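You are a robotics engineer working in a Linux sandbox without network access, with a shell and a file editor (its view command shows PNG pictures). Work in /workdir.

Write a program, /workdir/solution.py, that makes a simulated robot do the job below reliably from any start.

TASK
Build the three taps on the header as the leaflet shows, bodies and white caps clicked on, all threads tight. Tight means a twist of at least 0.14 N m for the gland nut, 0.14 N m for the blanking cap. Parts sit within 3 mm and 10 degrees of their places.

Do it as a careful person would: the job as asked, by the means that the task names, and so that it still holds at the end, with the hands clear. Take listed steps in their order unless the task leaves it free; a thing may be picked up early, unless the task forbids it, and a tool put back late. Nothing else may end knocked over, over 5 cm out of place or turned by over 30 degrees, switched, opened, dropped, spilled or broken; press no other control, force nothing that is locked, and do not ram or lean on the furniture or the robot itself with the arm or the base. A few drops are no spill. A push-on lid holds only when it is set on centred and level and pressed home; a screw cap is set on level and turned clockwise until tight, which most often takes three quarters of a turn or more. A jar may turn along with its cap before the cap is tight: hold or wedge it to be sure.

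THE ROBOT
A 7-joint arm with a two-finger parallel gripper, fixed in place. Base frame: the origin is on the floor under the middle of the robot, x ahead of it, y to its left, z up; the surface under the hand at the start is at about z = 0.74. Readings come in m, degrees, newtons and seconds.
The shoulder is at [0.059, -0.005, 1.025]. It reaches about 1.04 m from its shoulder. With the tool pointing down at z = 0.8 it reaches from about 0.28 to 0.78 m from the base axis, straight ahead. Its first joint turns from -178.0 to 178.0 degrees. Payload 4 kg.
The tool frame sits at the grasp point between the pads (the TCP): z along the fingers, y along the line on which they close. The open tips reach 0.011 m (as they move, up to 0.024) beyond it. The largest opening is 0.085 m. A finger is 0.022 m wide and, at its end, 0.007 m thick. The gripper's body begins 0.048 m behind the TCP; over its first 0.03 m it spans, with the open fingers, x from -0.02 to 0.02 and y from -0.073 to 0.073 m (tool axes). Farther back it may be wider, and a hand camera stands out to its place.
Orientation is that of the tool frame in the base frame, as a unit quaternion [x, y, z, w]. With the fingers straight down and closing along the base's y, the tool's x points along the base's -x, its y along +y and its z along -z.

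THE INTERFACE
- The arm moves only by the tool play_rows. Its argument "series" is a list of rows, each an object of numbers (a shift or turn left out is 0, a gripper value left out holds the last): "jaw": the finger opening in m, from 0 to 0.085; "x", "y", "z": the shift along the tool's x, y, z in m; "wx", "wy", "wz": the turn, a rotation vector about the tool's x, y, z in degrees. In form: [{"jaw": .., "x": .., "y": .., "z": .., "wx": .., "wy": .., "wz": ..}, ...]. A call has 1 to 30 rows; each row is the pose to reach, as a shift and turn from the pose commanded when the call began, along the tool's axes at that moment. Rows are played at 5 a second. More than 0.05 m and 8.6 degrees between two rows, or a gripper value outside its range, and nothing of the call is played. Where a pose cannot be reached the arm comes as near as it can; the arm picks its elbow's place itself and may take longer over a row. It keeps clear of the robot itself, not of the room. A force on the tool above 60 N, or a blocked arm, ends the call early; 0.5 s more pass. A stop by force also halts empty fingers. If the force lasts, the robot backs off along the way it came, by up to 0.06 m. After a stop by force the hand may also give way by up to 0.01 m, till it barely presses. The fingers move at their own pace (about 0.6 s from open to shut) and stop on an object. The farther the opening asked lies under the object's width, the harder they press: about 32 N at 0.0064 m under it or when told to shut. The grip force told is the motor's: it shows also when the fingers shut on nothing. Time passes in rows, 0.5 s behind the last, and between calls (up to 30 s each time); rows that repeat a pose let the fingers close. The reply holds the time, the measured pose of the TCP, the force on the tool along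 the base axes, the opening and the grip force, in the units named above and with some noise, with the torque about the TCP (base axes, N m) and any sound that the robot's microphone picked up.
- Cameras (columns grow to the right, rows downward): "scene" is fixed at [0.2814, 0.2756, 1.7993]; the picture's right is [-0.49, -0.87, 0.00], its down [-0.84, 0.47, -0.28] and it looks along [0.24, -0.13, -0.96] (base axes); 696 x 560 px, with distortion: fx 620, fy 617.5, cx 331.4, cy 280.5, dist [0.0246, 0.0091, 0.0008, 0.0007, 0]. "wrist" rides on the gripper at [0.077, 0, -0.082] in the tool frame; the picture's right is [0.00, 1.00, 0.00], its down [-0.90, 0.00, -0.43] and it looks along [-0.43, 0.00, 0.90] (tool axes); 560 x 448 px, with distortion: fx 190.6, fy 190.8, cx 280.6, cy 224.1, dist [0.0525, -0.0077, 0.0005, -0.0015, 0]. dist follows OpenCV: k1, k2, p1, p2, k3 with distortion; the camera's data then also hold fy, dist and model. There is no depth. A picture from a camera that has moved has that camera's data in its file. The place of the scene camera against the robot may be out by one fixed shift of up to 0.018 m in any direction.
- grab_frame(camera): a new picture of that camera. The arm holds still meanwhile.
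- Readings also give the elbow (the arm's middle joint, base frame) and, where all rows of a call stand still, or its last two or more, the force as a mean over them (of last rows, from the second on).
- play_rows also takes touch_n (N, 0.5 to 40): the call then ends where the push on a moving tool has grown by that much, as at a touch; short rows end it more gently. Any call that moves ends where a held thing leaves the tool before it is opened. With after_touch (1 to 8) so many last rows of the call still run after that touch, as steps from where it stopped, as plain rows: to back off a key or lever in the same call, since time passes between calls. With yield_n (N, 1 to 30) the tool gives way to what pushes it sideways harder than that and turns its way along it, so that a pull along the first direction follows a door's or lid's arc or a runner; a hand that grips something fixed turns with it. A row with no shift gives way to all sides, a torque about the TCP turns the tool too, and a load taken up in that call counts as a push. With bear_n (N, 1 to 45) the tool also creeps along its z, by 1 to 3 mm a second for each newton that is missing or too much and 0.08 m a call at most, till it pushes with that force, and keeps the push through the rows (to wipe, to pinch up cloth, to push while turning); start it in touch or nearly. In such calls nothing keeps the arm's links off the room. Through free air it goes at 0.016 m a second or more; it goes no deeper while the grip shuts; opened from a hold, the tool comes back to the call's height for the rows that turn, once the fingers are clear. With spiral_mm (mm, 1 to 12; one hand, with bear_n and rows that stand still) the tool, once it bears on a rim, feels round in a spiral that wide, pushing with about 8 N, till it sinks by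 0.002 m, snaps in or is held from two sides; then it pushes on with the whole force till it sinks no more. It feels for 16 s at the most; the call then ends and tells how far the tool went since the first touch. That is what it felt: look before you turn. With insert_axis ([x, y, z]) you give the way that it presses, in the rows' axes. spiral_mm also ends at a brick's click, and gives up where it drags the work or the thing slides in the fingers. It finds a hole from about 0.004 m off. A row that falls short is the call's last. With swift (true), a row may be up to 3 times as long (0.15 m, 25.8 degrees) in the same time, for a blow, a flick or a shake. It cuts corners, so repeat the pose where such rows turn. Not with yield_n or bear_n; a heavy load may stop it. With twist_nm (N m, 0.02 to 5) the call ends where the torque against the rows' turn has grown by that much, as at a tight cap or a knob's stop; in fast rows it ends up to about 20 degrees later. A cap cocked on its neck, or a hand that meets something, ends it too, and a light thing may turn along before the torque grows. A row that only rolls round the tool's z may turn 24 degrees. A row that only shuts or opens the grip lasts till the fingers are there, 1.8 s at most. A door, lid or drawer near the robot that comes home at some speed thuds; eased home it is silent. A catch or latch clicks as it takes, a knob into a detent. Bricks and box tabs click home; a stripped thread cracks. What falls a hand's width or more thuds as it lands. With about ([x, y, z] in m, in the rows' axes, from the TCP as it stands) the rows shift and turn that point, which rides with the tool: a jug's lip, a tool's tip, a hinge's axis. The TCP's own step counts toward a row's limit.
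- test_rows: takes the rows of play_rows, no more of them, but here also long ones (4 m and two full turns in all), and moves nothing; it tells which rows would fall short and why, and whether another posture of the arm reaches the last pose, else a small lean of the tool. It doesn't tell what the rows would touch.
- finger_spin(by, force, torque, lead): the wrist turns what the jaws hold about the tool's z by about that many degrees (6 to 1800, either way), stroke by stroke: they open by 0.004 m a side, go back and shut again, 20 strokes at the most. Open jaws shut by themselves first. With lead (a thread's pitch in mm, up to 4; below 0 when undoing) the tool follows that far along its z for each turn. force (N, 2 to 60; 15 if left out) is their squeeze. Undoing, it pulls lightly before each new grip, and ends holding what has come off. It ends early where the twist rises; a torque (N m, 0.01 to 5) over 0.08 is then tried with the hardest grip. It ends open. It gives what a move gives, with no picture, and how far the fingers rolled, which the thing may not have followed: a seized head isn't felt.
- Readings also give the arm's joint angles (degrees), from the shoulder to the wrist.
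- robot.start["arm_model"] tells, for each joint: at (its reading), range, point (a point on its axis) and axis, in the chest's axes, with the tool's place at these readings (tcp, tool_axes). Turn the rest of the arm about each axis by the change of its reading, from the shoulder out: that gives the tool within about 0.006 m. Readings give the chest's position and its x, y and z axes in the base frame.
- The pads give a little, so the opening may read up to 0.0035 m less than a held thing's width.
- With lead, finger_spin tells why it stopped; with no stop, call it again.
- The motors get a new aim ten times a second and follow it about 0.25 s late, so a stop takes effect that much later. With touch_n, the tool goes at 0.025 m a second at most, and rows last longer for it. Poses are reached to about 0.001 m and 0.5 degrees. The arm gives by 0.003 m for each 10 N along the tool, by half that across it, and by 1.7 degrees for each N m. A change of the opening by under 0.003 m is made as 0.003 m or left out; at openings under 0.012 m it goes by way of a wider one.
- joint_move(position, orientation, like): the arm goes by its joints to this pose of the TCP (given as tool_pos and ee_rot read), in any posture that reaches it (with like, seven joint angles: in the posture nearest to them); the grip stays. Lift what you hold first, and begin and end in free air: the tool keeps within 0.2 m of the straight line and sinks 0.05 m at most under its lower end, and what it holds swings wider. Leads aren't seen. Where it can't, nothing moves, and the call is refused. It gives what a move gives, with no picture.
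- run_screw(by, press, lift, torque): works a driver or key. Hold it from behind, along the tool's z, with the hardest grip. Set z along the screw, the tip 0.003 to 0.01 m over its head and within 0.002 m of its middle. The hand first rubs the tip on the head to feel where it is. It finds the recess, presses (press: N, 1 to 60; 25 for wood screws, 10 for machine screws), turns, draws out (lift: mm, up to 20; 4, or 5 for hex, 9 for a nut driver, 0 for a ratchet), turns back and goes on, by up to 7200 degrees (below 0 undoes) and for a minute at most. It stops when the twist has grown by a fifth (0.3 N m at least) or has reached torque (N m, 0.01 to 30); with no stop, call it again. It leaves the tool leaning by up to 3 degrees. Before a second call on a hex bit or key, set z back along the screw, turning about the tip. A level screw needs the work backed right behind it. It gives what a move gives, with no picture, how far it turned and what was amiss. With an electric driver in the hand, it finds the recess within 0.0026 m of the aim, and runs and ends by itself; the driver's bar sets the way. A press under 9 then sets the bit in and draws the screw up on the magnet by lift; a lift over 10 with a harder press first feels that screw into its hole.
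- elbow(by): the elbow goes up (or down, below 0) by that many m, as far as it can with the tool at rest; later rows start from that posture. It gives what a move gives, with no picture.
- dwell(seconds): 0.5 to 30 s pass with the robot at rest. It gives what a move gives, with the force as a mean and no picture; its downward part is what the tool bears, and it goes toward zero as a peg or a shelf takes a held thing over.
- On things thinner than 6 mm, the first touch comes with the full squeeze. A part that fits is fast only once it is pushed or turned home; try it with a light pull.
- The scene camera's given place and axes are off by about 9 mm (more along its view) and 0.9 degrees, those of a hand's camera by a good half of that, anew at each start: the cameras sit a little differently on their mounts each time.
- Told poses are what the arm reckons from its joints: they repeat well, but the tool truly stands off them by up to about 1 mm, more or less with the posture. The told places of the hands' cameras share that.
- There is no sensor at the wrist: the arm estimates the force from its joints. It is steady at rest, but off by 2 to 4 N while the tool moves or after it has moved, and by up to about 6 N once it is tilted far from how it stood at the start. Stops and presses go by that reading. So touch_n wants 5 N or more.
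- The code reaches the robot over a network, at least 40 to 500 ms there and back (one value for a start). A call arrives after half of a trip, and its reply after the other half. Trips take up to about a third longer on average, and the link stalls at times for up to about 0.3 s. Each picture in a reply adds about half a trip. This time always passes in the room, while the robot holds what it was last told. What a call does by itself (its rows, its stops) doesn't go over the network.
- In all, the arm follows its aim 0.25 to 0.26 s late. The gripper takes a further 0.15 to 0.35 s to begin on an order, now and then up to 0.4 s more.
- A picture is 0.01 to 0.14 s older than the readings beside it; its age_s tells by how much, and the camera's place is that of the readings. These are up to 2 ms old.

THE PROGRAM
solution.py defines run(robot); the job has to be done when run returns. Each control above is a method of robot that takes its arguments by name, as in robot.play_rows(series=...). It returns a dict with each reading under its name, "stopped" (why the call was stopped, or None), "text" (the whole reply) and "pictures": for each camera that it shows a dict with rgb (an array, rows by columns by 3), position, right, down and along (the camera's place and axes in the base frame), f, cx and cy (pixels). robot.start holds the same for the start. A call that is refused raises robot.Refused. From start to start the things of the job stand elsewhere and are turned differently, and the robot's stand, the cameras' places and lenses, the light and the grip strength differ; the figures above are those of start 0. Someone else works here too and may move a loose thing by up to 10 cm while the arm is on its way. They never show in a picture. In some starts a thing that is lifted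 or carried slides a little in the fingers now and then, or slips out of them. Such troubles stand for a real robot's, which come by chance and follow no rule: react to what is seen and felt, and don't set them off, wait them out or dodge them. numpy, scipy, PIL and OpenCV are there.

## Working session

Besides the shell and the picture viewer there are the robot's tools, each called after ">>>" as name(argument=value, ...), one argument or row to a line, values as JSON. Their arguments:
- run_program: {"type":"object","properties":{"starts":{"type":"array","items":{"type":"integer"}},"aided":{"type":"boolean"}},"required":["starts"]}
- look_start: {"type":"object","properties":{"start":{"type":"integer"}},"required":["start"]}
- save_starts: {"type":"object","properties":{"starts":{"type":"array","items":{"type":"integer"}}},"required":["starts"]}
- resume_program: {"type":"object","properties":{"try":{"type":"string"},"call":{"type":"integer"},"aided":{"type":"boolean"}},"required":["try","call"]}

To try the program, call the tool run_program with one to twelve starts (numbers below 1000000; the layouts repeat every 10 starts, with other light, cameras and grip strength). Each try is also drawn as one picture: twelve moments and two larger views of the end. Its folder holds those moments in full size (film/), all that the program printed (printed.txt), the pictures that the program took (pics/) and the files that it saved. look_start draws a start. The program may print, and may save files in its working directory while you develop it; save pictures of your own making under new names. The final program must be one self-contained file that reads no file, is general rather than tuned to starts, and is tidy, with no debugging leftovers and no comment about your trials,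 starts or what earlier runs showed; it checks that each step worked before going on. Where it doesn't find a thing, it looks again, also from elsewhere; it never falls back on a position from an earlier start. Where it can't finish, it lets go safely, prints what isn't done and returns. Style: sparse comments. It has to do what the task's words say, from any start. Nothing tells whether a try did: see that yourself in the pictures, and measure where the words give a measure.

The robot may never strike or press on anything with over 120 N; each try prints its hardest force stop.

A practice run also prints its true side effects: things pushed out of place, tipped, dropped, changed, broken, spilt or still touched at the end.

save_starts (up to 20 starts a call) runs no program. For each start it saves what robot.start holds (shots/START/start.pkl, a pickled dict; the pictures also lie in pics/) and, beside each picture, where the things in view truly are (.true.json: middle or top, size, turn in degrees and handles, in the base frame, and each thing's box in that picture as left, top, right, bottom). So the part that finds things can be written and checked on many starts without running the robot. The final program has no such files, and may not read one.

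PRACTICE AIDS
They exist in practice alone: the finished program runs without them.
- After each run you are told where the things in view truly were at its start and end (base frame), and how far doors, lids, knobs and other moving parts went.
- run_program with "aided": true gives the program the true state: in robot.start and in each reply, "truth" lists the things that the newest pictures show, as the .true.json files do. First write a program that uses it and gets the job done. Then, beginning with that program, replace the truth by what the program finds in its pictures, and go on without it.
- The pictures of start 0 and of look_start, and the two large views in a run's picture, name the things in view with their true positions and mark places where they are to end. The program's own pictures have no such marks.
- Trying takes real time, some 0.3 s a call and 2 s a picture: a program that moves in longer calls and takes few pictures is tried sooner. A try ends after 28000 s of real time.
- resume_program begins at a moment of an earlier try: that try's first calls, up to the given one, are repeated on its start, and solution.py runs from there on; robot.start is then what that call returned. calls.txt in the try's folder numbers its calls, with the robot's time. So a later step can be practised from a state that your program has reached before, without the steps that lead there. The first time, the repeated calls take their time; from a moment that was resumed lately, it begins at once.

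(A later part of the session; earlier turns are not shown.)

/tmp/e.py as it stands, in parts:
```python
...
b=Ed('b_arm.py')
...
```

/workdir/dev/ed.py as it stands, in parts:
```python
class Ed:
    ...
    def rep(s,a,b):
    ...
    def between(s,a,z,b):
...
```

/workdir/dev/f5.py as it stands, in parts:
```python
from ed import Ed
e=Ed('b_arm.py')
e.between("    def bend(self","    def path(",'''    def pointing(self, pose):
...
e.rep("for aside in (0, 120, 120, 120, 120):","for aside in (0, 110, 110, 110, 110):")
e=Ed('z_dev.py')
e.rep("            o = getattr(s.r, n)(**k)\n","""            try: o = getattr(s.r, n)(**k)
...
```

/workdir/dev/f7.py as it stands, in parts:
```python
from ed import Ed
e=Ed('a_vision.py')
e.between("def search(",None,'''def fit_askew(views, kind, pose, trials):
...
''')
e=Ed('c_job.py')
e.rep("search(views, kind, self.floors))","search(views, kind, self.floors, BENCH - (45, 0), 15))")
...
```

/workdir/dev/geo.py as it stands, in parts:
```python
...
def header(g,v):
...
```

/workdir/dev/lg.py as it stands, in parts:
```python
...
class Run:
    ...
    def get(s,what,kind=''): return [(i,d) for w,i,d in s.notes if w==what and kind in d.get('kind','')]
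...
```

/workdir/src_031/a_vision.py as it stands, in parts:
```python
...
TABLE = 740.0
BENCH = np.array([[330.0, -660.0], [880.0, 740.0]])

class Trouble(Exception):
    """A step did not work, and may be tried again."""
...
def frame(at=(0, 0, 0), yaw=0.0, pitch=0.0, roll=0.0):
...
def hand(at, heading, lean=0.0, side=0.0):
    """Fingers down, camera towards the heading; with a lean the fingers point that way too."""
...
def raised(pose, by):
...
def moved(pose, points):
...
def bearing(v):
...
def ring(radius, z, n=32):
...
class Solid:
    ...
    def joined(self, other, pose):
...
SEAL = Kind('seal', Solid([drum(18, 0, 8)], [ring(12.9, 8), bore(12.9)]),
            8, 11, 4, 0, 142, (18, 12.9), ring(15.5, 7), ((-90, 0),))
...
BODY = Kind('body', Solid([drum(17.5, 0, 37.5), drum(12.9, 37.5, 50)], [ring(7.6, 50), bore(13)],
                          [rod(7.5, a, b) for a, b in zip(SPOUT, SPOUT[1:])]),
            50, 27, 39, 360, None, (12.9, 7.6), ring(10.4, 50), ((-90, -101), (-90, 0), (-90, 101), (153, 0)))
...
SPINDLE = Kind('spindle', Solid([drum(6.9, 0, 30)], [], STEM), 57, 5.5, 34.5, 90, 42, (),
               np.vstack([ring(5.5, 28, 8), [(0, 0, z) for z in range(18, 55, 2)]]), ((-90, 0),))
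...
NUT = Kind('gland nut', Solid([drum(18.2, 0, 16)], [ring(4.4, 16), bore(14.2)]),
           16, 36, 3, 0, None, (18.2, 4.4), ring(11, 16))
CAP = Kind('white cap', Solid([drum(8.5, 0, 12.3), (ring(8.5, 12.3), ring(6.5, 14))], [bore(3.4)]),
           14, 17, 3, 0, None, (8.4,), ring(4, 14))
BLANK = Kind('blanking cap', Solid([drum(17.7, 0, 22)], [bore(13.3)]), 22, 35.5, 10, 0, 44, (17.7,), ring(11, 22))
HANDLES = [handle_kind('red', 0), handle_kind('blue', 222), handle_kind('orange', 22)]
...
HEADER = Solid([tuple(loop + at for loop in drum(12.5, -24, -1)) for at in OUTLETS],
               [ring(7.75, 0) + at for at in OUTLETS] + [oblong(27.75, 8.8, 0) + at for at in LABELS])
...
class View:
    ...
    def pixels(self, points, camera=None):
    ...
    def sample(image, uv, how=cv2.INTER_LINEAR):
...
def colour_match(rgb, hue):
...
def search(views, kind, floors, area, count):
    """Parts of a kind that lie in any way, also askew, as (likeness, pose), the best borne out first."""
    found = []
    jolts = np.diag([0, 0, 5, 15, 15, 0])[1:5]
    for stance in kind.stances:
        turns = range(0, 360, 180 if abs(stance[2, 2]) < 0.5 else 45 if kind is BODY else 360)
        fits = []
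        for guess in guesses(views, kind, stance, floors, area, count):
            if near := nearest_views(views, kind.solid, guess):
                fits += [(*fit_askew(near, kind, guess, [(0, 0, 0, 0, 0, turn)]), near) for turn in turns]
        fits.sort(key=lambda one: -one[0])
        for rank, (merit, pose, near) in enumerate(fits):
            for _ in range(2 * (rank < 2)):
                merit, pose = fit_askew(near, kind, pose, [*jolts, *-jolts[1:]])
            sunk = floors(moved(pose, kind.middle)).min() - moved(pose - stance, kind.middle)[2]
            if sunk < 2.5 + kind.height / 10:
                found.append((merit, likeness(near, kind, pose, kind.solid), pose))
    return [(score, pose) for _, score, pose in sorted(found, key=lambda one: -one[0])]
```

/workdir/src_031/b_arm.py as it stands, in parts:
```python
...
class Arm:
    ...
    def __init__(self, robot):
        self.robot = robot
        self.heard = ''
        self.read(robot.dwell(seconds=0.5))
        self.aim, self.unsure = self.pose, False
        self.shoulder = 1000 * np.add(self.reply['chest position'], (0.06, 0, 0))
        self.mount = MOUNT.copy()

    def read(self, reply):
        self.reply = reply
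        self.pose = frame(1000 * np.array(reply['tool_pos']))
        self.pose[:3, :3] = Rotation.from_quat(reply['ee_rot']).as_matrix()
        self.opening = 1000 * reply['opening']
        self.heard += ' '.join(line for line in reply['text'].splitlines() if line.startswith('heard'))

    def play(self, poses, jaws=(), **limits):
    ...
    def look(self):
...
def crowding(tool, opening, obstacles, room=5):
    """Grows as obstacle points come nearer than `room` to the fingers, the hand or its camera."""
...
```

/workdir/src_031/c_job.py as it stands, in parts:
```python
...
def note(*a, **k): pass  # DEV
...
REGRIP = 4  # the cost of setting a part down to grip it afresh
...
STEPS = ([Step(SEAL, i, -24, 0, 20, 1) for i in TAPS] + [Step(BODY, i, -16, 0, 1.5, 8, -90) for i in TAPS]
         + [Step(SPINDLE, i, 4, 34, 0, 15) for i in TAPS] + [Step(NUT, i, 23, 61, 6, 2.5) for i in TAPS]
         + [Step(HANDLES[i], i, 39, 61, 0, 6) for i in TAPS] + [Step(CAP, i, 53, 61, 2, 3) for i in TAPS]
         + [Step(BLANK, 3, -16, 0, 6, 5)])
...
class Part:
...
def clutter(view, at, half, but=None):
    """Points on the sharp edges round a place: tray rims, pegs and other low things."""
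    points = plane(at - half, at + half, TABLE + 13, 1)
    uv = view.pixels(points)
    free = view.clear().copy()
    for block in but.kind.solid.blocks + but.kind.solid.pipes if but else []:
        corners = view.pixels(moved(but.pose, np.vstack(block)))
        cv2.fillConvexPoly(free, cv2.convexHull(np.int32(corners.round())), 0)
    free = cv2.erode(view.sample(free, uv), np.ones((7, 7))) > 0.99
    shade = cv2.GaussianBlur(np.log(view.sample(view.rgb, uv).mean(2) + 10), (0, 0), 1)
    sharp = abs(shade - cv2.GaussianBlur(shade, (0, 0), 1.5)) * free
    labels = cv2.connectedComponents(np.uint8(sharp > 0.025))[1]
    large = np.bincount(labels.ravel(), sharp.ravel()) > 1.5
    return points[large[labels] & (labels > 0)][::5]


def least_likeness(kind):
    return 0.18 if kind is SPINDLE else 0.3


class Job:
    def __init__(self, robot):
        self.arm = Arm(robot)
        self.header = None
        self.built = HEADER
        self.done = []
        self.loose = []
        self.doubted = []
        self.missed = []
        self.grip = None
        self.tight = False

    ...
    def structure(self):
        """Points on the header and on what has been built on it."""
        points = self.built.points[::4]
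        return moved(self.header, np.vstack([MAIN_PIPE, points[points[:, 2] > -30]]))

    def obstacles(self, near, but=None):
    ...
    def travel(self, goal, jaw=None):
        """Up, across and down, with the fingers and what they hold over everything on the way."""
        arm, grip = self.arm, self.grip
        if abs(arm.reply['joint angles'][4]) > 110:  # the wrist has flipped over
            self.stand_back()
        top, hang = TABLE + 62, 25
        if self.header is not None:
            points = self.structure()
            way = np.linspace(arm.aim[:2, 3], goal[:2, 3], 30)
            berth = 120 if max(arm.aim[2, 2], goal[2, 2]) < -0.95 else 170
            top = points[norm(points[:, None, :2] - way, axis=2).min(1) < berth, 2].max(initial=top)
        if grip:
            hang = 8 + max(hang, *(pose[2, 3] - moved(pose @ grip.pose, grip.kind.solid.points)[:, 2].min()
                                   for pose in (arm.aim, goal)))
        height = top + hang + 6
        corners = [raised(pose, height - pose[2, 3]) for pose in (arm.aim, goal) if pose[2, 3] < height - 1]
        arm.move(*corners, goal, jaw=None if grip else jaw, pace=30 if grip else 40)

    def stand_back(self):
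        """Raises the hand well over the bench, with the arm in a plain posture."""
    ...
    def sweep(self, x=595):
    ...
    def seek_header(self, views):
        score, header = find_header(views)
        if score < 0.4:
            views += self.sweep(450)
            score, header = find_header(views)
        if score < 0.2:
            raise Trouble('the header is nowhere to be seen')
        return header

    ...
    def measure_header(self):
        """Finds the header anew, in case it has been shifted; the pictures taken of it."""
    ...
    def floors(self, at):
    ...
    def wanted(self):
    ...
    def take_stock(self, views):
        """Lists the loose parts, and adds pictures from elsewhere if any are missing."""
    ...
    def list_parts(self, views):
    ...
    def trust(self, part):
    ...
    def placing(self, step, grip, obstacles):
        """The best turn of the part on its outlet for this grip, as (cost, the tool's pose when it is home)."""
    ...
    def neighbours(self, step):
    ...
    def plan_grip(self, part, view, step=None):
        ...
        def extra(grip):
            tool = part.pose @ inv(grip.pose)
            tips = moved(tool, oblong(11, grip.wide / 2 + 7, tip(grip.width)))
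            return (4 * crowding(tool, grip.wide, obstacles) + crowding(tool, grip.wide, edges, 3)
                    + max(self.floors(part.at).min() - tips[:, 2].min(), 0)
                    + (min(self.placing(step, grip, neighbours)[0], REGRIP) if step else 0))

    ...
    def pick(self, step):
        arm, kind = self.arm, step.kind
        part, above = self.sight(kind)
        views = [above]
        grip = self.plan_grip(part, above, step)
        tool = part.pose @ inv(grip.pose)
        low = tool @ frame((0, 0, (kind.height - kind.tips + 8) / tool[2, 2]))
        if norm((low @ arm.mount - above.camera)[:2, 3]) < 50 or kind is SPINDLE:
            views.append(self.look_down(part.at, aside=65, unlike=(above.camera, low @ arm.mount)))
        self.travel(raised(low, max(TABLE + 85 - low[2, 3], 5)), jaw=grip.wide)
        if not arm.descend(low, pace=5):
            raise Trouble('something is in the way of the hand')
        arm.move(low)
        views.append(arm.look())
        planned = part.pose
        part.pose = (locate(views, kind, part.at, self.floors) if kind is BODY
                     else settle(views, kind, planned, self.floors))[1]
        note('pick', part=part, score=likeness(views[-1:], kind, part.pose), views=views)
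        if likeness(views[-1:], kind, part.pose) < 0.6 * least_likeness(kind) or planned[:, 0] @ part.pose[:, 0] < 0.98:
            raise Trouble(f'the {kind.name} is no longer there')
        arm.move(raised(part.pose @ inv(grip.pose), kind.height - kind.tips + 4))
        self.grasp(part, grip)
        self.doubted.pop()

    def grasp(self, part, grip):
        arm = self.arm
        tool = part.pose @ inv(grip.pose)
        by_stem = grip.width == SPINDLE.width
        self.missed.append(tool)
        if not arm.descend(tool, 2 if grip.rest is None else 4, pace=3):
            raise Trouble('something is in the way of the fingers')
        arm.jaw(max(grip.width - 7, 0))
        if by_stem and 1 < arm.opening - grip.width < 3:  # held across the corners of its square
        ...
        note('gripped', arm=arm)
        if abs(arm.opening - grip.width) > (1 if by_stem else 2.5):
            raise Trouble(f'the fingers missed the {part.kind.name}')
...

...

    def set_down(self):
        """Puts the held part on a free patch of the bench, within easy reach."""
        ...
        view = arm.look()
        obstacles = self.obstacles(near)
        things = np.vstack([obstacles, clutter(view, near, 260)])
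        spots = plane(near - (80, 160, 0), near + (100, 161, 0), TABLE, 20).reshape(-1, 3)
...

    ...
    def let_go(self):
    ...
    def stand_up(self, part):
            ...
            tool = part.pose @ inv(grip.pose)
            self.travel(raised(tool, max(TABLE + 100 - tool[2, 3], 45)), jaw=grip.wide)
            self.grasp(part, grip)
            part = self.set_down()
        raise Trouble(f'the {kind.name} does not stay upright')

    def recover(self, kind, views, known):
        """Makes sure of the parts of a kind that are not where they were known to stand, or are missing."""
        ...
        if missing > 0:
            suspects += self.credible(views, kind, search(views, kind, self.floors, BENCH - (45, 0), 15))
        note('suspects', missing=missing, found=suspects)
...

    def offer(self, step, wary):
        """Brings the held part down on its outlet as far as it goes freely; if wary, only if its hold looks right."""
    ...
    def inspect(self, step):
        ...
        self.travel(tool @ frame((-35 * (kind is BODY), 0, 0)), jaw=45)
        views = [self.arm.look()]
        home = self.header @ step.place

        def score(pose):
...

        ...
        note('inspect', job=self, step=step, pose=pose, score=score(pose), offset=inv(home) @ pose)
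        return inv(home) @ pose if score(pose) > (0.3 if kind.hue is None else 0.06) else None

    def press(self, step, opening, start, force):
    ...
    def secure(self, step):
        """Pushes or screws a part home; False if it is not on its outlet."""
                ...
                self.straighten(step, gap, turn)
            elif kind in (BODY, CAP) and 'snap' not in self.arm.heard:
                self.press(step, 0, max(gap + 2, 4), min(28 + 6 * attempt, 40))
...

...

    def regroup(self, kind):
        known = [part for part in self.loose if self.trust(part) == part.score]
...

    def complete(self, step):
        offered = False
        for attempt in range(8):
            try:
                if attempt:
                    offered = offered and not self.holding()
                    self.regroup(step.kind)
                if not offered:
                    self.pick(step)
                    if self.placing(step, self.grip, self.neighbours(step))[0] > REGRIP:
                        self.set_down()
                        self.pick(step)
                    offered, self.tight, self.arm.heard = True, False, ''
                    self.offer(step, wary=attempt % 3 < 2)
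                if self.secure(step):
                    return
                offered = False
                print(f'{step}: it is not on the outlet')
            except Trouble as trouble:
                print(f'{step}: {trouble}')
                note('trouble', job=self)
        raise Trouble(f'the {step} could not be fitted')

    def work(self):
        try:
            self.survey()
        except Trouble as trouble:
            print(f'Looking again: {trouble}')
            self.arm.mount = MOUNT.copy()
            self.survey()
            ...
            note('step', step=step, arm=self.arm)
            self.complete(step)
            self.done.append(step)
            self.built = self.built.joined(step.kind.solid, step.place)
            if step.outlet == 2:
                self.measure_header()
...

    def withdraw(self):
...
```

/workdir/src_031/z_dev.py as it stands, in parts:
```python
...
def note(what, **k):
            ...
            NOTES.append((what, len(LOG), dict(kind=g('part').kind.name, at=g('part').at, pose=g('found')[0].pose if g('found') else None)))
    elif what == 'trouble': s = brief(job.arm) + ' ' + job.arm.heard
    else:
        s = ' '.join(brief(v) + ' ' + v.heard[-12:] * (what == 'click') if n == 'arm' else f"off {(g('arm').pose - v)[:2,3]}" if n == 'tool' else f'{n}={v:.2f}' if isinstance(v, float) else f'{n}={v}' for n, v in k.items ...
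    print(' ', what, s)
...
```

View /workdir/v/a.png

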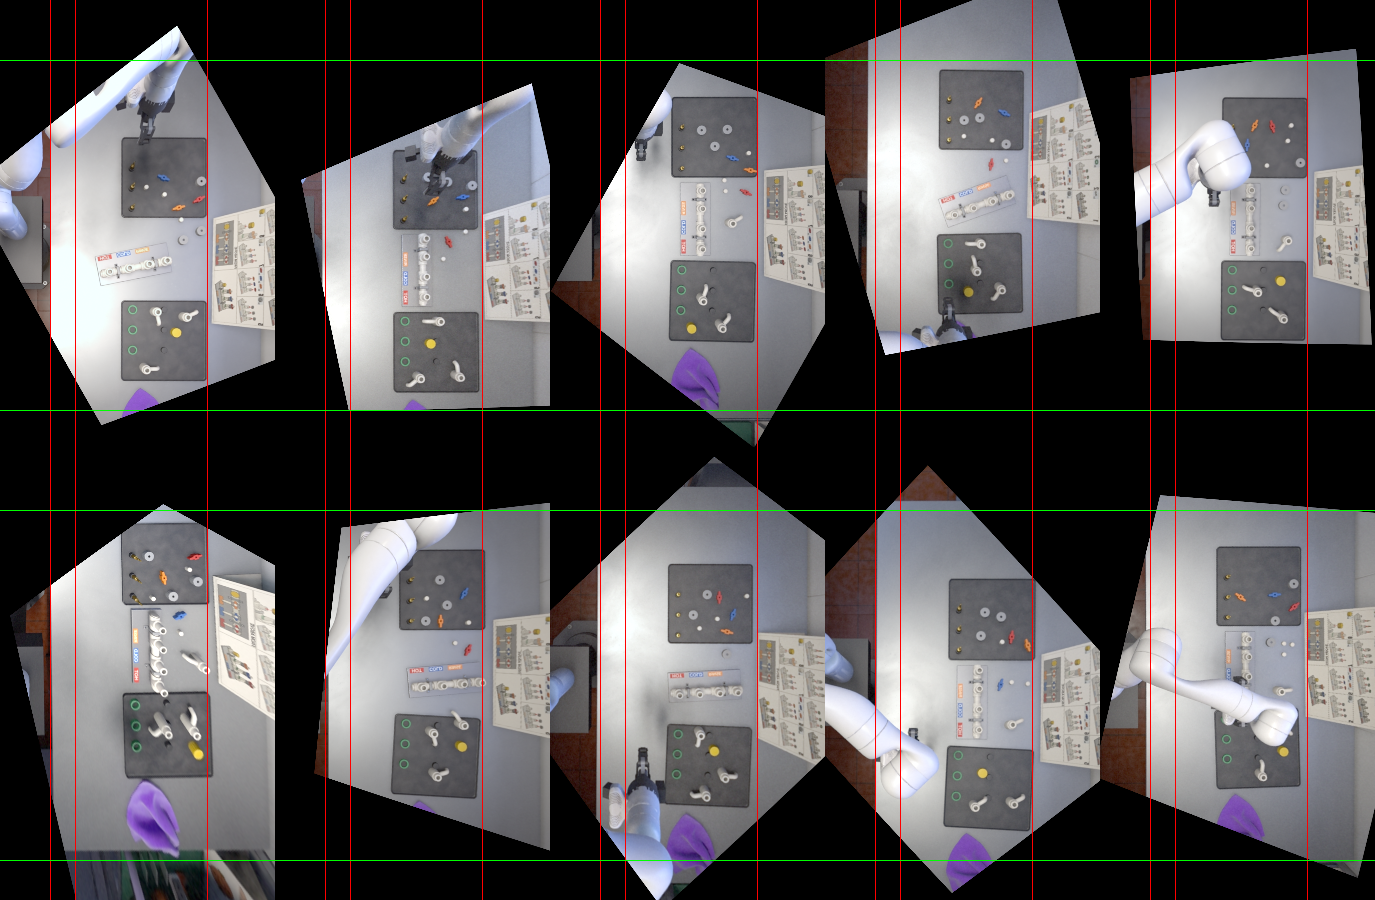

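```bash
cd /workdir/dev; cat > h1.py <<'E'
from ed import Ed
a=Ed('a_vision.py'); b=Ed('b_arm.py'); c=Ed('c_job.py')
a.rep("BENCH = np.array([[330.0, -660.0], [880.0, 740.0]])","BENCH = np.array([[200.0, -700.0], [880.0, 740.0]])")
a.rep("""            sunk = floors(""","""            if kind.period <= 90 and abs(pose[2, 2]) < 0.8:  # its turn about its own axis does not show
                pose = pose @ frame(yaw=bearing(pose[2]))
            sunk = floors(""")
b.rep("        self.heard = ''\n","        self.clicked = False\n")
b.rep("""        self.heard += ' '.join(line for line in reply['text'].splitlines() if line.startswith('heard'))
""","""        heard = ' '.join(line for line in reply['text'].splitlines() if line.startswith('heard'))
        if 'snap' in heard or 'pop' in heard:
            self.clicked = heard.rfind('snap') > heard.rfind('pop')
""")
c.between("    shade = cv2.GaussianBlur(np.log(","\n\ndef least_likeness","""    shade = cv2.GaussianBlur(np.log(view.sample(view.rgb, uv).mean(2) + 2 + 7 * view.grain), (0, 0), 1)
    fine = shade - cv2.GaussianBlur(shade, (0, 0), 1.5)
    sharp = np.minimum(*(cv2.dilate(sign * fine, np.ones((3, 3))) for sign in (1, -1))) * free
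    labels = cv2.connectedComponents(np.uint8(sharp > 0.015))[1]
    large = np.bincount(labels.ravel(), sharp.ravel()) > 0.5
    edges = np.uint8(large[labels] & (labels > 0))
    rims = cv2.HoughLinesP(edges, 1, np.pi / 360, 40, minLineLength=60, maxLineGap=40) if but else None
    for ends in [] if rims is None else rims.reshape(-1, 2, 2):  # a rim runs on behind the part
        cv2.line(edges, *ends, 1)
    return points[edges > 0][::2]
""")
c.rep("crowding(tool, grip.wide, edges, 3)","crowding(tool, grip.wide, edges, 4)")
c.rep("        self.built = HEADER\n","        self.built = self.building = HEADER  # without and with the part that is being fitted\n")
c.rep('''        """Points on the header and on what has been built on it."""
        points = self.built.points[::4]''','''        """Points on the header and on all that may stand on it by now."""
        points = self.building.points[::4]''')
c.rep("height = top + hang + 6","height = top + hang + 14")
c.rep("top, hang = TABLE + 62, 25","top, hang = TABLE + 57, 25")
c.rep("""            views += self.sweep(450)
            self.list_parts(views)""","""            views += self.sweep(450) + self.sweep(310)
            self.list_parts(views)""")
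c.rep("< 50 or kind is SPINDLE:","< 50 or kind in (SPINDLE, CAP):")
c.rep("        if abs(arm.opening - grip.width) > (1 if by_stem else 2.5):","        if not -2.8 < arm.opening - grip.width < (1 if by_stem else 1.5):")
c.between("    def set_down(self):","        obstacles = self.obstacles(near)\n",'''    def look_at_bench(self):
        """A picture of the part of the bench that is within easy reach."""
        self.travel(hand((390, np.clip(self.arm.aim[1, 3], -300, 300), TABLE + 220), 0, 10))
        return self.arm.look()

    def set_down(self, view=None):
        """Puts the held part on a free patch of the bench."""
        arm, grip = self.arm, self.grip
        view = view or self.look_at_bench()
        near = np.array([480, view.tool[1, 3], TABLE])
''')
c.rep("clutter(view, near, 260)])","clutter(view, near, 260)[::2]])")
c.rep("""            self.travel(raised(tool, max(TABLE + 100 - tool[2, 3], 45)), jaw=grip.wide)
            self.grasp(part, grip)
            part = self.set_down()""","""            bench = self.look_at_bench()
            self.travel(raised(tool, max(TABLE + 100 - tool[2, 3], 45)), jaw=grip.wide)
            self.grasp(part, grip)
            part = self.set_down(bench)""")
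c.rep("self.floors, BENCH - (45, 0), 15))","self.floors, BENCH - [(0, 0), (50, 0)], 15))")
c.rep("""        return inv(home) @ pose if score(pose) > (0.3 if kind.hue is None else 0.06) else None
""","""        there = score(pose) > (0.3 if kind.hue is None else 0.06)
        if kind is CAP:  # in the hand's shadow its edges are faint, but it hides the handle's colour
            there |= colour_match(view.sample(view.rgb, view.pixels(moved(home, ring(6, 0)))), None).mean() > 0.55
        return inv(home) @ pose if there else None
""")
c.rep("""        views = [self.arm.look()]
        home = self.header @ step.place
""","""        views = [view := self.arm.look()]
        home = self.header @ step.place
""")
c.rep("and 'snap' not in self.arm.heard:","and not self.arm.clicked:")
c.between("    def regroup(self, kind):","    def work(self):",'''    def complete(self, step):
        offered = self.tight = self.arm.clicked = False
        for attempt in range(10):
            try:
                if attempt:
                    known = [part for part in self.loose if self.trust(part) == part.score]
                    self.let_go()
                    self.stand_back()
                    views = self.measure_header()
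                    if offered and self.secure(step):
                        return
                    views += self.sweep()
                    self.take_stock(views)
                    self.recover(step.kind, views, known)
                self.pick(step)
                if self.placing(step, self.grip, self.neighbours(step))[0] > REGRIP:
                    self.set_down()
                    self.pick(step)
                offered = True
                self.offer(step, wary=attempt % 3 < 2)
                if self.secure(step):
                    return
                raise Trouble('it is not on the outlet')
            except Trouble as trouble:
                print(f'{step}: {trouble}')
                note('trouble', job=self)
        raise Trouble(f'the {step} could not be fitted')

''')
c.rep("""            self.complete(step)
            self.done.append(step)
            self.built = self.built.joined(step.kind.solid, step.place)
""","""            self.building = self.built.joined(step.kind.solid, step.place)
            self.complete(step)
            self.done.append(step)
            self.built = self.building
""")
z=Ed('z_dev.py')
z.rep("' ' + job.arm.heard","f' {job.arm.clicked}'")
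z.rep("v.heard[-12:] *","str(v.clicked) *")
E
python h1.py; cat x5.py dall.py; cat sr; grep -h "heard" ../runs/0[13]*/printed.txt | grep -o "heard: [a-z ,]*'" | sort | uniq -c
```

```text
def _run(robot):
    job = Job(robot); arm = job.arm
    job.header, arm.mount, spots = ALL[min(ALL, key=lambda c: abs(c + 1 - arm.reply['clock']))]
    job.stand_back()
    views = job.measure_header() + job.sweep() + job.sweep(450)
    job.list_parts(views)
    order = [BLANK, *HANDLES, SPINDLE, BODY, NUT, CAP]
    for kind in order:
        job.loose += job.credible(views, kind, search(views, kind, job.floors))
    note('stock', job=job)
    for kind in order:
        parts = sorted([p for p in job.loose if p.kind is kind], key=lambda p: -p.score)[:job.wanted()[kind]]
        for part in parts:
            print('=====', kind.name, part.at, round(part.score, 2))
            try:
                print('RESULT', job.stand_up(part))
            except Trouble as t:
                print('TROUBLE', t); note('trouble', job=job)
                with suppress(Trouble): job.let_go()
                job.stand_back()
    NOTES.append(('calibrated', 0, dict(mount=arm.mount, header=job.header)))
    job.stand_back()

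ALL = {}

DATA = np.array([[0.00042133143475064374, 0.9999999112397213, -6.09103547809116e-07, 589.6462571913056], [-0.9999999111982758, 0.000421331440290978, 9.12455066842489e-06, 201.55997913149673], [9.12480649300232e-06, 6.052590336950885e-07, 0.9999999999581856, 809.4780111848766], [0.0, 0.0, 0.0, 1.0]]), np.array([[-0.004902935681151461, -0.9013374754436254, -0.4330897327143865, 78.83920161624197], [0.9999746261231222, -0.0021809277153026843, -0.006781641705568031, -2.9068653515176415], [0.005168010412970051, -0.4331119935019265, 0.9013252979658115, -92.86152287879403], [0.0, 0.0, 0.0, 1.0]]), [(466.15999999999997, -271.79999999999995), (393.4, -216.03999999999996), (356.0, -378.56), (356.0, -265.0), (421.96, 2.240000000000009), (409.03999999999996, 44.40000000000009), (369.6, 100.16000000000008), (466.84, 287.1600000000001), (440.32, 306.8800000000001), (390.0, 322.5200000000001), (367.55999999999995, 394.6), (455.96, 410.2400000000001), (701, 173), (550, 98)]

ALL[531.4] = DATA

DATA = np.array([[-0.0011791311052687442, 0.9999993048185875, -3.489806581421461e-06, 590.358478389079], [-0.9999993048246365, -0.0011791311042668327, 2.891401190533678e-07, 1.215534524356445], [2.8502497856050214e-07, 3.490145089502057e-06, 0.9999999999938692, 809.8900405872942], [0.0, 0.0, 0.0, 1.0]]), np.array([[-0.00264903632358294, -0.9034613630873453, -0.42866134420415436, 75.65379133520723], [0.9999928768515801, -0.0012407722009388185, -0.0035646501155822156, -1.344491051741099], [0.0026886525728477897, -0.4286677336734148, 0.9034582144485934, -88.42743133699419], [0.0, 0.0, 0.0, 1.0]]), [(456.64, -237.79999999999995), (429.44, -193.59999999999997), (382.52, -227.59999999999997), (386.6, -142.59999999999997), (496.08, -144.64), (477.03999999999996, -129.67999999999995), (483.84, -52.15999999999997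), (443.03999999999996, 27.40000000000009), (488.6, 122.60000000000002), (413.12, 189.92000000000007), (443.03999999999996, 282.4000000000001), (449.15999999999997, 332.0400000000001), (453.24, 404.80000000000007)]

ALL[570.7] = DATA

DATA = np.array([[0.9419590341168387, 0.3357278332365799, -5.9952830905881385e-06, 610.8379362487603], [-0.3357278332866408, 0.941959034038098, -1.227477424444916e-05, -63.887588347041635], [1.5263277082382511e-06, 1.3575117893246775e-05, 0.9999999999066932, 809.5660230290935], [0.0, 0.0, 0.0, 1.0]]), np.array([[0.0035377738921922607, -0.9016370944880473, -0.43247894052663444, 71.17584295141543], [0.9999851144513723, 0.0013932762396309361, 0.00527538216586613, -0.2711253904756063], [-0.00415391761636908, -0.4324911659496326, 0.9016286022215376, -83.08647218639364], [0.0, 0.0, 0.0, 1.0]]), [(517.84, -356.79999999999995), (492.68, -305.79999999999995), (439.64, -380.6), (434.88, -359.52), (417.88, -258.2), (472.28, -100.44), (413.12, -94.99999999999994), (404.28, -7.279999999999973), (386.6, 289.20000000000005), (467.52, 335.44000000000005), (416.52, 353.80000000000007)]

ALL[516.9] = DATA

DATA = np.array([[0.0005897573744024812, 0.999999826028386, -1.1377047915153092e-05, 590.1451145789335], [-0.9999998260813246, 0.0005897574295798309, 4.84713779826024e-06, 2.092251295208951], [4.853846653530501e-06, 1.137418730121072e-05, 0.9999999999235342, 809.8747305626513], [0.0, 0.0, 0.0, 1.0]]), np.array([[0.000358314859140637, -0.8970138961391848, -0.44200219653714495, 78.10507916494757], [0.9999281593193607, -0.004974302269936171, 0.010905618603371853, -2.4481464694373885], [-0.01198114396277006, -0.44197435044369554, 0.8969476716839263, -79.78205667326816], [0.0, 0.0, 0.0, 1.0]]), [(501.52, -360.2), (452.56, -278.6), (463.44, -194.27999999999997),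 (441.68, -144.64), (430.12, 80.44000000000005), (377.76, 62.75999999999999), (435.56, 383.0400000000001), (396.12, 411.6), (341.71999999999997, 421.80000000000007), (430.12, 24.0)]

ALL[559.4] = DATA
#!/bin/sh
grep -hv '^$' /workdir/runs/$1_*/printed.txt | grep -v '^  stock\|^  header' | sed 's/F=\[[^]]*\] Mz=[^ ]* //; s/ gf=[^ ]*//; s/t=[0-9]* //; s/  */ /g; s/\([0-9][0-9]\)\.[0-9]*/\1/g' | awk '/^ plan/{printf "   c%s psi%s ln%s w%s cr%s",$3,$5,$7,$9,$11;next} /^ gripped/{printf " %s",$NF;next} /^ set down/{printf " %s\n",$NF;next} {print}' | cut -c1-${2:-130}
      2 heard: pop'
    178 heard: snap'
      5 heard: thud'
```

```bash
cd /workdir/dev; cat > mkres.py <<'E'
from lg import *
import re
out='CASES = {}\n'
for a in sys.argv[1:]:
    run,st,call=map(int,a.split(':')); r=Run(run,st)
    txt=open(r.dir+'/printed.txt').read()
    steps=[int(m) for m in re.findall(r'step =+ .* #(\d+)',txt)]; k=sum(s<call for s in steps)-1
    stock=re.findall(r'(\w\w\w)\d\.\d\d\((-?\d+),(-?\d+)\)',re.search(r'stock .*',txt)[0])
    clock=[l[2]['clock'] for l in r.log[:call] if l[2].get('clock')][-1]
    out+=f'CASES[{clock}] = np.array({r.header.tolist()}), np.array({r.mount.tolist()}), {k}, {stock}\n'; print(a,clock,STEPS[k])
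open('dres.py','w').write(out)
E
cat > x6.py <<'E'
def _run(robot):
    job = Job(robot); arm = job.arm
    job.header, arm.mount, k, stock = CASES[min(CASES, key=lambda c: abs(c + 1 - arm.reply['clock']))]
    NOTES.append(('calibrated', 0, dict(mount=arm.mount, header=job.header)))
    K = {q.name[:3]: q for q in [SEAL, BODY, SPINDLE, NUT, CAP, BLANK] + HANDLES}
    for step in STEPS[:k]:
        job.done.append(step); job.built = job.built.joined(step.kind.solid, step.place)
    job.loose = [Part(K[n], frame((float(x), float(y), 744)), 0.7) for n, x, y in stock if job.wanted()[K[n]]]
    step = STEPS[k]; job.building = job.built.joined(step.kind.solid, step.place)
    def first(step):
        del job.pick
        raise Trouble('resumed')
    job.pick = first
    note('step', step=step, arm=arm)
    job.complete(step); print('COMPLETED', arm.reply['clock'])
    job.withdraw()
E
python mkres.py 31:52:242 31:60:344 31:60:937 31:60:1035 31:55:149 31:59:126; ../src/build ../dev/x6.py ../dev/dres.py
```

```text
31:52:242 448.1 spindle on the HOT outlet
31:60:344 781.8 spindle on the HOT outlet
31:60:937 2213.2 white cap on the RINSE outlet
31:60:1035 2435.8 white cap on the RINSE outlet
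31:55:149 275.2 body on the RINSE outlet
31:59:126 221.1 body on the COLD outlet
```

>>> resume_program(
  try="031_start52",
  call=242,
  aided=true,
)

```text
start 52: the program ran to its end; ended at 858 s after 179 calls; force stops 0; side effects: none; picture: runs/032_start52/film.png
truly, at the start (base frame, m): tap header middle [0.575, -0.03, 0.775], turned -90.0 degrees; outlet seal middle [0.517, 0.331, 0.748], turned -89.0 degrees; tap spindle middle [0.52, -0.23, 0.772], turned -90.0 degrees; red wing handle middle [0.776, -0.135, 0.747], turned -153.0 degrees; outlet seal middle [0.519, 0.251, 0.748], turned -89.0 degrees; tap spindle middle [0.52, -0.31, 0.772], turned -90.0 degrees; blue wing handle middle [0.721, -0.271, 0.751], turned 19.0 degrees; outlet seal middle [0.521, 0.171, 0.748], turned -89.0 degrees; tap spindle middle [0.52, -0.39, 0.772], turned -90.0 degrees; orange wing handle middle [0.791, -0.223, 0.751], turned 12.0 degrees; tap body middle [0.684, 0.37, 0.769], turned 42.0 degrees; gland nut middle [0.699, -0.383, 0.752], turned 76.0 degrees; handle cap middle [0.785, -0.291, 0.751], turned -139.0 degrees; tap body middle [0.604, 0.261, 0.769], turned 21.0 degrees; gland nut middle [0.65, -0.317, 0.752], turned -173.0 degrees; handle cap middle [0.695, -0.141, 0.747], turned 158.0 degrees
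truly, at the end (base frame, m): tap header middle [0.575, -0.03, 0.775], turned -90.0 degrees; outlet seal middle [0.589, -0.074, 0.79], turned -163.0 degrees; tap spindle middle [0.52, -0.23, 0.772], turned -90.0 degrees; red wing handle middle [0.776, -0.135, 0.747], turned -153.0 degrees; outlet seal middle [0.59, 0.078, 0.79], turned -111.0 degrees; tap spindle middle [0.59, 0.079, 0.843], turned 0.0 degrees; blue wing handle middle [0.721, -0.271, 0.751], turned 19.0 degrees; outlet seal middle [0.59, 0.002, 0.79], turned -111.0 degrees; tap spindle middle [0.52, -0.39, 0.772], turned -90.0 degrees; orange wing handle middle [0.791, -0.223, 0.751], turned 12.0 degrees; tap body middle [0.569, 0.078, 0.819], turned -90.0 degrees; gland nut middle [0.699, -0.383, 0.752], turned 76.0 degrees; handle cap middle [0.785, -0.291, 0.751], turned -139.0 degrees; tap body middle [0.569, 0.002, 0.819], turned -89.0 degrees; gland nut middle [0.65, -0.317, 0.752], turned -173.0 degrees; handle cap middle [0.695, -0.141, 0.747], turned 158.0 degrees
```

>>> resume_program(
  try="031_start60",
  call=344,
  aided=true,
)

```text
start 60: the program ran to its end; ended at 1085 s after 123 calls; force stops 0; side effects: none; picture: runs/033_start60/film.png
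truly, at the start (base frame, m): tap header middle [0.529, 0.141, 0.775], turned -11.0 degrees; outlet seal middle [0.525, 0.482, 0.748], turned -90.0 degrees; tap spindle middle [0.52, -0.08, 0.772], turned -90.0 degrees; red wing handle middle [0.787, -0.116, 0.751], turned 153.0 degrees; outlet seal middle [0.525, 0.402, 0.748], turned -90.0 degrees; tap spindle middle [0.52, -0.16, 0.772], turned -90.0 degrees; blue wing handle middle [0.646, -0.201, 0.751], turned 22.0 degrees; outlet seal middle [0.525, 0.322, 0.748], turned -90.0 degrees; tap spindle middle [0.52, -0.24, 0.772], turned -90.0 degrees; orange wing handle middle [0.706, -0.082, 0.751], turned 165.0 degrees; tap body middle [0.746, 0.341, 0.769], turned 66.0 degrees; gland nut middle [0.796, 0.009, 0.748], turned -120.0 degrees; handle cap middle [0.65, -0.135, 0.751], turned -168.0 degrees; tap body middle [0.592, 0.551, 0.769], turned 89.0 degrees; gland nut middle [0.794, -0.186, 0.752], turned 148.0 degrees; handle cap middle [0.718, -0.036, 0.747], turned 170.0 degrees
truly, at the end (base frame, m): tap header middle [0.529, 0.141, 0.775], turned -11.0 degrees; outlet seal middle [0.426, 0.178, 0.79], turned -83.0 degrees; tap spindle middle [0.426, 0.177, 0.843], turned 167.0 degrees; red wing handle middle [0.787, -0.116, 0.751], turned 153.0 degrees; outlet seal middle [0.5, 0.162, 0.79], turned -104.0 degrees; tap spindle middle [0.52, -0.16, 0.772], turned -90.0 degrees; blue wing handle middle [0.646, -0.201, 0.751], turned 22.0 degrees; outlet seal middle [0.575, 0.148, 0.79], turned 170.0 degrees; tap spindle middle [0.52, -0.24, 0.772], turned -90.0 degrees; orange wing handle middle [0.706, -0.082, 0.751], turned 165.0 degrees; tap body middle [0.422, 0.157, 0.819], turned -11.0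 degrees; gland nut middle [0.796, 0.009, 0.748], turned -120.0 degrees; handle cap middle [0.65, -0.135, 0.751], turned -168.0 degrees; tap body middle [0.496, 0.142, 0.819], turned -11.0 degrees; gland nut middle [0.794, -0.186, 0.752], turned 148.0 degrees; handle cap middle [0.718, -0.036, 0.747], turned 170.0 degrees
```

>>> resume_program(
  try="031_start60",
  call=1035,
  aided=true,
)

```text
start 60: the program ran to its end; ended at 2510 s after 47 calls; force stops 0; side effects: none; picture: runs/034_start60/film.png
truly, at the start (base frame, m): tap header middle [0.529, 0.141, 0.775], turned -11.0 degrees; outlet seal middle [0.525, 0.482, 0.748], turned -90.0 degrees; tap spindle middle [0.52, -0.08, 0.772], turned -90.0 degrees; red wing handle middle [0.787, -0.116, 0.751], turned 153.0 degrees; outlet seal middle [0.525, 0.402, 0.748], turned -90.0 degrees; tap spindle middle [0.52, -0.16, 0.772], turned -90.0 degrees; blue wing handle middle [0.646, -0.201, 0.751], turned 22.0 degrees; outlet seal middle [0.525, 0.322, 0.748], turned -90.0 degrees; tap spindle middle [0.52, -0.24, 0.772], turned -90.0 degrees; orange wing handle middle [0.706, -0.082, 0.751], turned 165.0 degrees; tap body middle [0.746, 0.341, 0.769], turned 66.0 degrees; gland nut middle [0.796, 0.009, 0.748], turned -120.0 degrees; handle cap middle [0.65, -0.135, 0.751], turned -168.0 degrees; tap body middle [0.592, 0.551, 0.769], turned 89.0 degrees; gland nut middle [0.794, -0.186, 0.752], turned 148.0 degrees; handle cap middle [0.718, -0.036, 0.747], turned 170.0 degrees
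truly, at the end (base frame, m): tap header middle [0.529, 0.141, 0.775], turned -11.0 degrees; outlet seal middle [0.426, 0.178, 0.79], turned -83.0 degrees; tap spindle middle [0.426, 0.178, 0.843], turned -10.0 degrees; red wing handle middle [0.787, -0.115, 0.751], turned 153.0 degrees; outlet seal middle [0.5, 0.162, 0.79], turned -104.0 degrees; tap spindle middle [0.575, 0.147, 0.843], turned -11.0 degrees; blue wing handle middle [0.646, -0.2, 0.751], turned 22.0 degrees; outlet seal middle [0.575, 0.148, 0.79], turned 170.0 degrees; tap spindle middle [0.5, 0.163, 0.843], turned -11.0 degrees; orange wing handle middle [0.706, -0.08, 0.751], turned 169.0 degrees; tap body middle [0.422, 0.157, 0.819], turned -11.0 degrees; gland nut middle [0.796, 0.009, 0.748], turned -120.0 degrees; handle cap middle [0.575, 0.147, 0.871], turned 163.0 degrees; tap body middle [0.496, 0.142, 0.819], turned -11.0 degrees; gland nut middle [0.426, 0.177, 0.841], turned 136.0 degrees; handle cap middle [0.718, -0.036, 0.747], turned 170.0 degrees
```

```bash
cd /workdir/runs; for d in 032_* 033_* 034_*; do echo "## $d"; grep -v '^$' $d/printed.txt | grep -v '^  header' | sed 's/F=\[[^]]*\] Mz=[^ ]* //' | cut -c1-170; done
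```

```text
## 032_start52
  step =========== spindle on the HOT outlet t=449 #1
spindle on the HOT outlet: resumed
  trouble t=449 #1 p=[ 519.5 -309.1  911.5] psi=-90 op=0.0 gf=31.4 False
  stock #22 bla0.74(556,398) red0.58(776,-135) blu0.54(721,-270) ora0.56(791,-222) spi0.38(520,-389) spi0.30(520,-229) gla0.76(699,-382) gla0.74(650,-316) gla0.72(598,-37
  stock #46 bla0.75(556,397) red0.58(776,-135) blu0.54(721,-270) ora0.56(791,-222) spi0.41(520,-389) spi0.39(519,-229) spi0.18(497,-258) gla0.75(699,-382) gla0.75(598,-37
  suspects #46 1 0.18 [ 497.4 -258.1  768. ] t0
  examined #56  0.51 [ 494.9 -252.1  753.5] t85 TRUE[ 520. -230.  772.] y-90.0 t0 TRUE[ 496. -253.  754.] y-125.0 t85
  plan cost 12.8 psi 62 lean 15 w 57 crowd 4.7
  gripped t=594 #61 p=[ 493.9 -257.3  769.5] psi=62 op=50.4 gf=0.0 
spindle on the HOT outlet: the fingers missed the spindle
  trouble t=594 #61 p=[ 493.9 -257.3  769.5] psi=62 op=50.4 gf=0.0 False
  stock #81 bla0.73(557,397) red0.60(776,-135) blu0.54(721,-270) ora0.56(790,-222) spi0.39(520,-229) spi0.33(519,-390) gla0.76(699,-382) gla0.74(650,-316) gla0.73(598,-37
  stock #105 bla0.75(556,397) red0.60(776,-135) blu0.54(721,-270) ora0.56(790,-222) spi0.43(520,-229) spi0.39(520,-389) gla0.74(598,-379) gla0.74(699,-382) gla0.74(650,-3
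  suspects #105 1 0.45 [ 545.9 -294.5  744.5] t96
  examined #115  0.49 [ 545.6 -293.8  750.5] t90 TRUE[ 546. -294.  751.] y-87.0 t90
  plan cost 7.0 psi 4 lean 10 w 13.8 crowd 0.0
  gripped t=736 #120 p=[ 564.6 -293.   770.4] psi=4 op=14.0 gf=26.9 
  set down t=745 #123 p=[ 416.9 -290.6  766.9] psi=30 op=14.0 gf=27.0  room=80.00
  examined #136  0.59 [ 400.5 -299.9  747. ] t90 TRUE[ 401. -300.  747.] y-60.0 t90
  plan cost 4.3 psi -150 lean -35 w 13.8 crowd 0.0
  gripped t=783 #141 p=[ 403.7 -298.1  767.3] psi=-150 op=14.0 gf=27.5 
  set down t=794 #144 p=[ 420.3 -107.8  765.2] psi=-90 op=14.0 gf=27.5  room=80.00
  examined #157  0.65 [ 420.4 -128.2  768. ] t0 TRUE[ 421. -128.  768.] y79.0 t0
  sight #159 0.58[ 420.2 -129.   743.5] 0.61[ 420.2 -129.1  743.5] 0.61[ 420.2 -129.1  743.5]
  plan cost 0.0 psi -0 lean -0 w 5.5 crowd 0.0
  pick #165 0.67 [ 420.2 -127.9  739.5   -0.     0.     0. ] TRUE[ 421. -128.  768.] y79.0 t0
  gripped t=833 #168 p=[ 420.5 -128.4  798.4] psi=0 op=5.6 gf=37.0 
  stands #171 psi -90 dH [-0.1 -0.3] 0.58 mid [590.3  78.7 887.6] TRUE[591.  79. 886.] y0.0 t1
  touch t=846 #173 p=[589.5  77.7 874.5] psi=-90 op=5.6 gf=36.6  short=2.10 off [ 0.  -0.6]
  inspect #177 0.29 gap 1.5 turn 0.0 tilt 0 TRUE[590.  79. 843.] y0.0 t0
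COMPLETED 850.8
## 033_start60
  step =========== spindle on the HOT outlet t=783 #1
spindle on the HOT outlet: resumed
  trouble t=783 #1 p=[518.5 -77.1 914.8] psi=0 op=0.0 gf=23.0 False
  stock #21 bla0.80(694,411) red0.57(787,-116) blu0.48(646,-200) ora0.56(706,-82) spi0.39(520,-239) spi0.36(520,-160) gla0.74(794,-186) gla0.72(796,9) gla0.53(725,45) whi
  stock #45 bla0.79(694,411) red0.57(787,-116) blu0.49(646,-200) ora0.56(706,-82) spi0.44(520,-240) spi0.38(520,-159) spi0.31(492,-99) gla0.74(794,-186) gla0.72(796,9) gl
  suspects #45 1 0.31 [492.1 -98.7 772.1] t0
  examined #55  0.48 [486.1 -99.5 754.2] t82 TRUE[ 487. -100.  754.] y87.0 t82
  plan cost 13.3 psi 85 lean 30 w 57 crowd 3.9
  gripped t=934 #60 p=[ 488.  -110.1  770.9] psi=85 op=56.9 gf=17.0 
  set down t=950 #64 p=[409.4 -65.6 763.5] psi=-150 op=56.9 gf=17.3  room=80.00
  examined #79  0.57 [400.1 -71.1 746.5] t90 TRUE[400. -71. 747.] y-150.0 t90
  plan cost 4.2 psi -60 lean -35 w 13.8 crowd 0.0
  gripped t=1008 #84 p=[397.8 -67.5 766.6] psi=-60 op=14.0 gf=19.4 
  set down t=1020 #87 p=[ 410.9 -168.8  764.4] psi=-119 op=14.0 gf=19.4  room=80.00
  examined #100  0.71 [ 400.8 -185.4  767.9] t0 TRUE[ 401. -186.  768.] y138.0 t0
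  sight #102 0.62[ 400.1 -185.8  743.6] 0.61[ 400.1 -185.8  743.6] 0.61[ 400.1 -185.8  743.6]
  plan cost 0.1 psi -63 lean -0 w 5.5 crowd 0.0
  pick #108 0.64 [ 400.8 -185.   739.6    0.    -0.    27.4] TRUE[ 401. -186.  768.] y138.0 t0
  gripped t=1059 #111 p=[ 401.4 -185.4  798.2] psi=-63 op=5.8 gf=27.1 
  hold score=0.73
  stands #114 psi -11 dH [0.2 0.1] 0.62 mid [425.  177.4 886.9] TRUE[427. 177. 888.] y168.0 t1
  touch t=1075 #117 p=[425.  177.5 872.3] psi=-11 op=5.8 gf=27.0  short=0.10 off [-1.2  0.1]
  inspect #121 0.37 gap 2.0 turn -0.0 tilt 0 TRUE[426. 177. 843.] y167.0 t0
COMPLETED 1080.1
## 034_start60
  step =========== white cap on the RINSE outlet t=2425 #1
white cap on the RINSE outlet: resumed
  trouble t=2425 #1 p=[390.9  -2.6 960.2] psi=0 op=10.1 gf=0.1 False
  stock #20 bla0.78(694,411) whi0.77(650,-134) whi0.73(578,-163) whi0.63(718,-36)
  suspects #20 -2 
  sight #22 0.88[ 649.8 -133.6  743.6] 0.88[ 649.8 -133.6  743.6] 0.88[ 649.8 -133.6  743.6] 0.14[ 610.6 -162.4  739.6]
  plan cost 0.0 psi 20 lean 0 w 17 crowd 0.0
  pick #28 0.56 [ 650.  -134.   743.6   -0.     0.     0. ] TRUE[ 650. -134.  751.] y-168.0 t0
  gripped t=2479 #31 p=[ 649.8 -134.2  770.8] psi=20 op=16.9 gf=17.2 
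  hold score=0.35
  stands #34 psi -6 dH [-0.2 -0.2] 0.33 mid [574.1 148.  893.3] TRUE[574. 148. 895.] y163.0 t0
  touch t=2490 #36 p=[575.6 148.6 891.1] psi=-6 op=16.9 gf=17.0  short=-0.70 off [1.2 0.6]
  inspect #40 0.66 gap 1.4 turn -0.0 tilt 0 TRUE[575. 148. 872.] y163.0 t0
    # 42 ['heard: snap']
  click t=2502 #42 p=[575.2 148.4 901.3] psi=-11 op=0.0 gf=18.4 True short=0.66
  inspect #45 0.56 gap 0.5 turn -0.0 tilt 0 TRUE[575. 147. 871.] y163.0 t0
COMPLETED 2505.4
```

```bash
cd /workdir; src/build; rm -rf runs/00* runs/01[0-8]*
```

```text
(no output)
```

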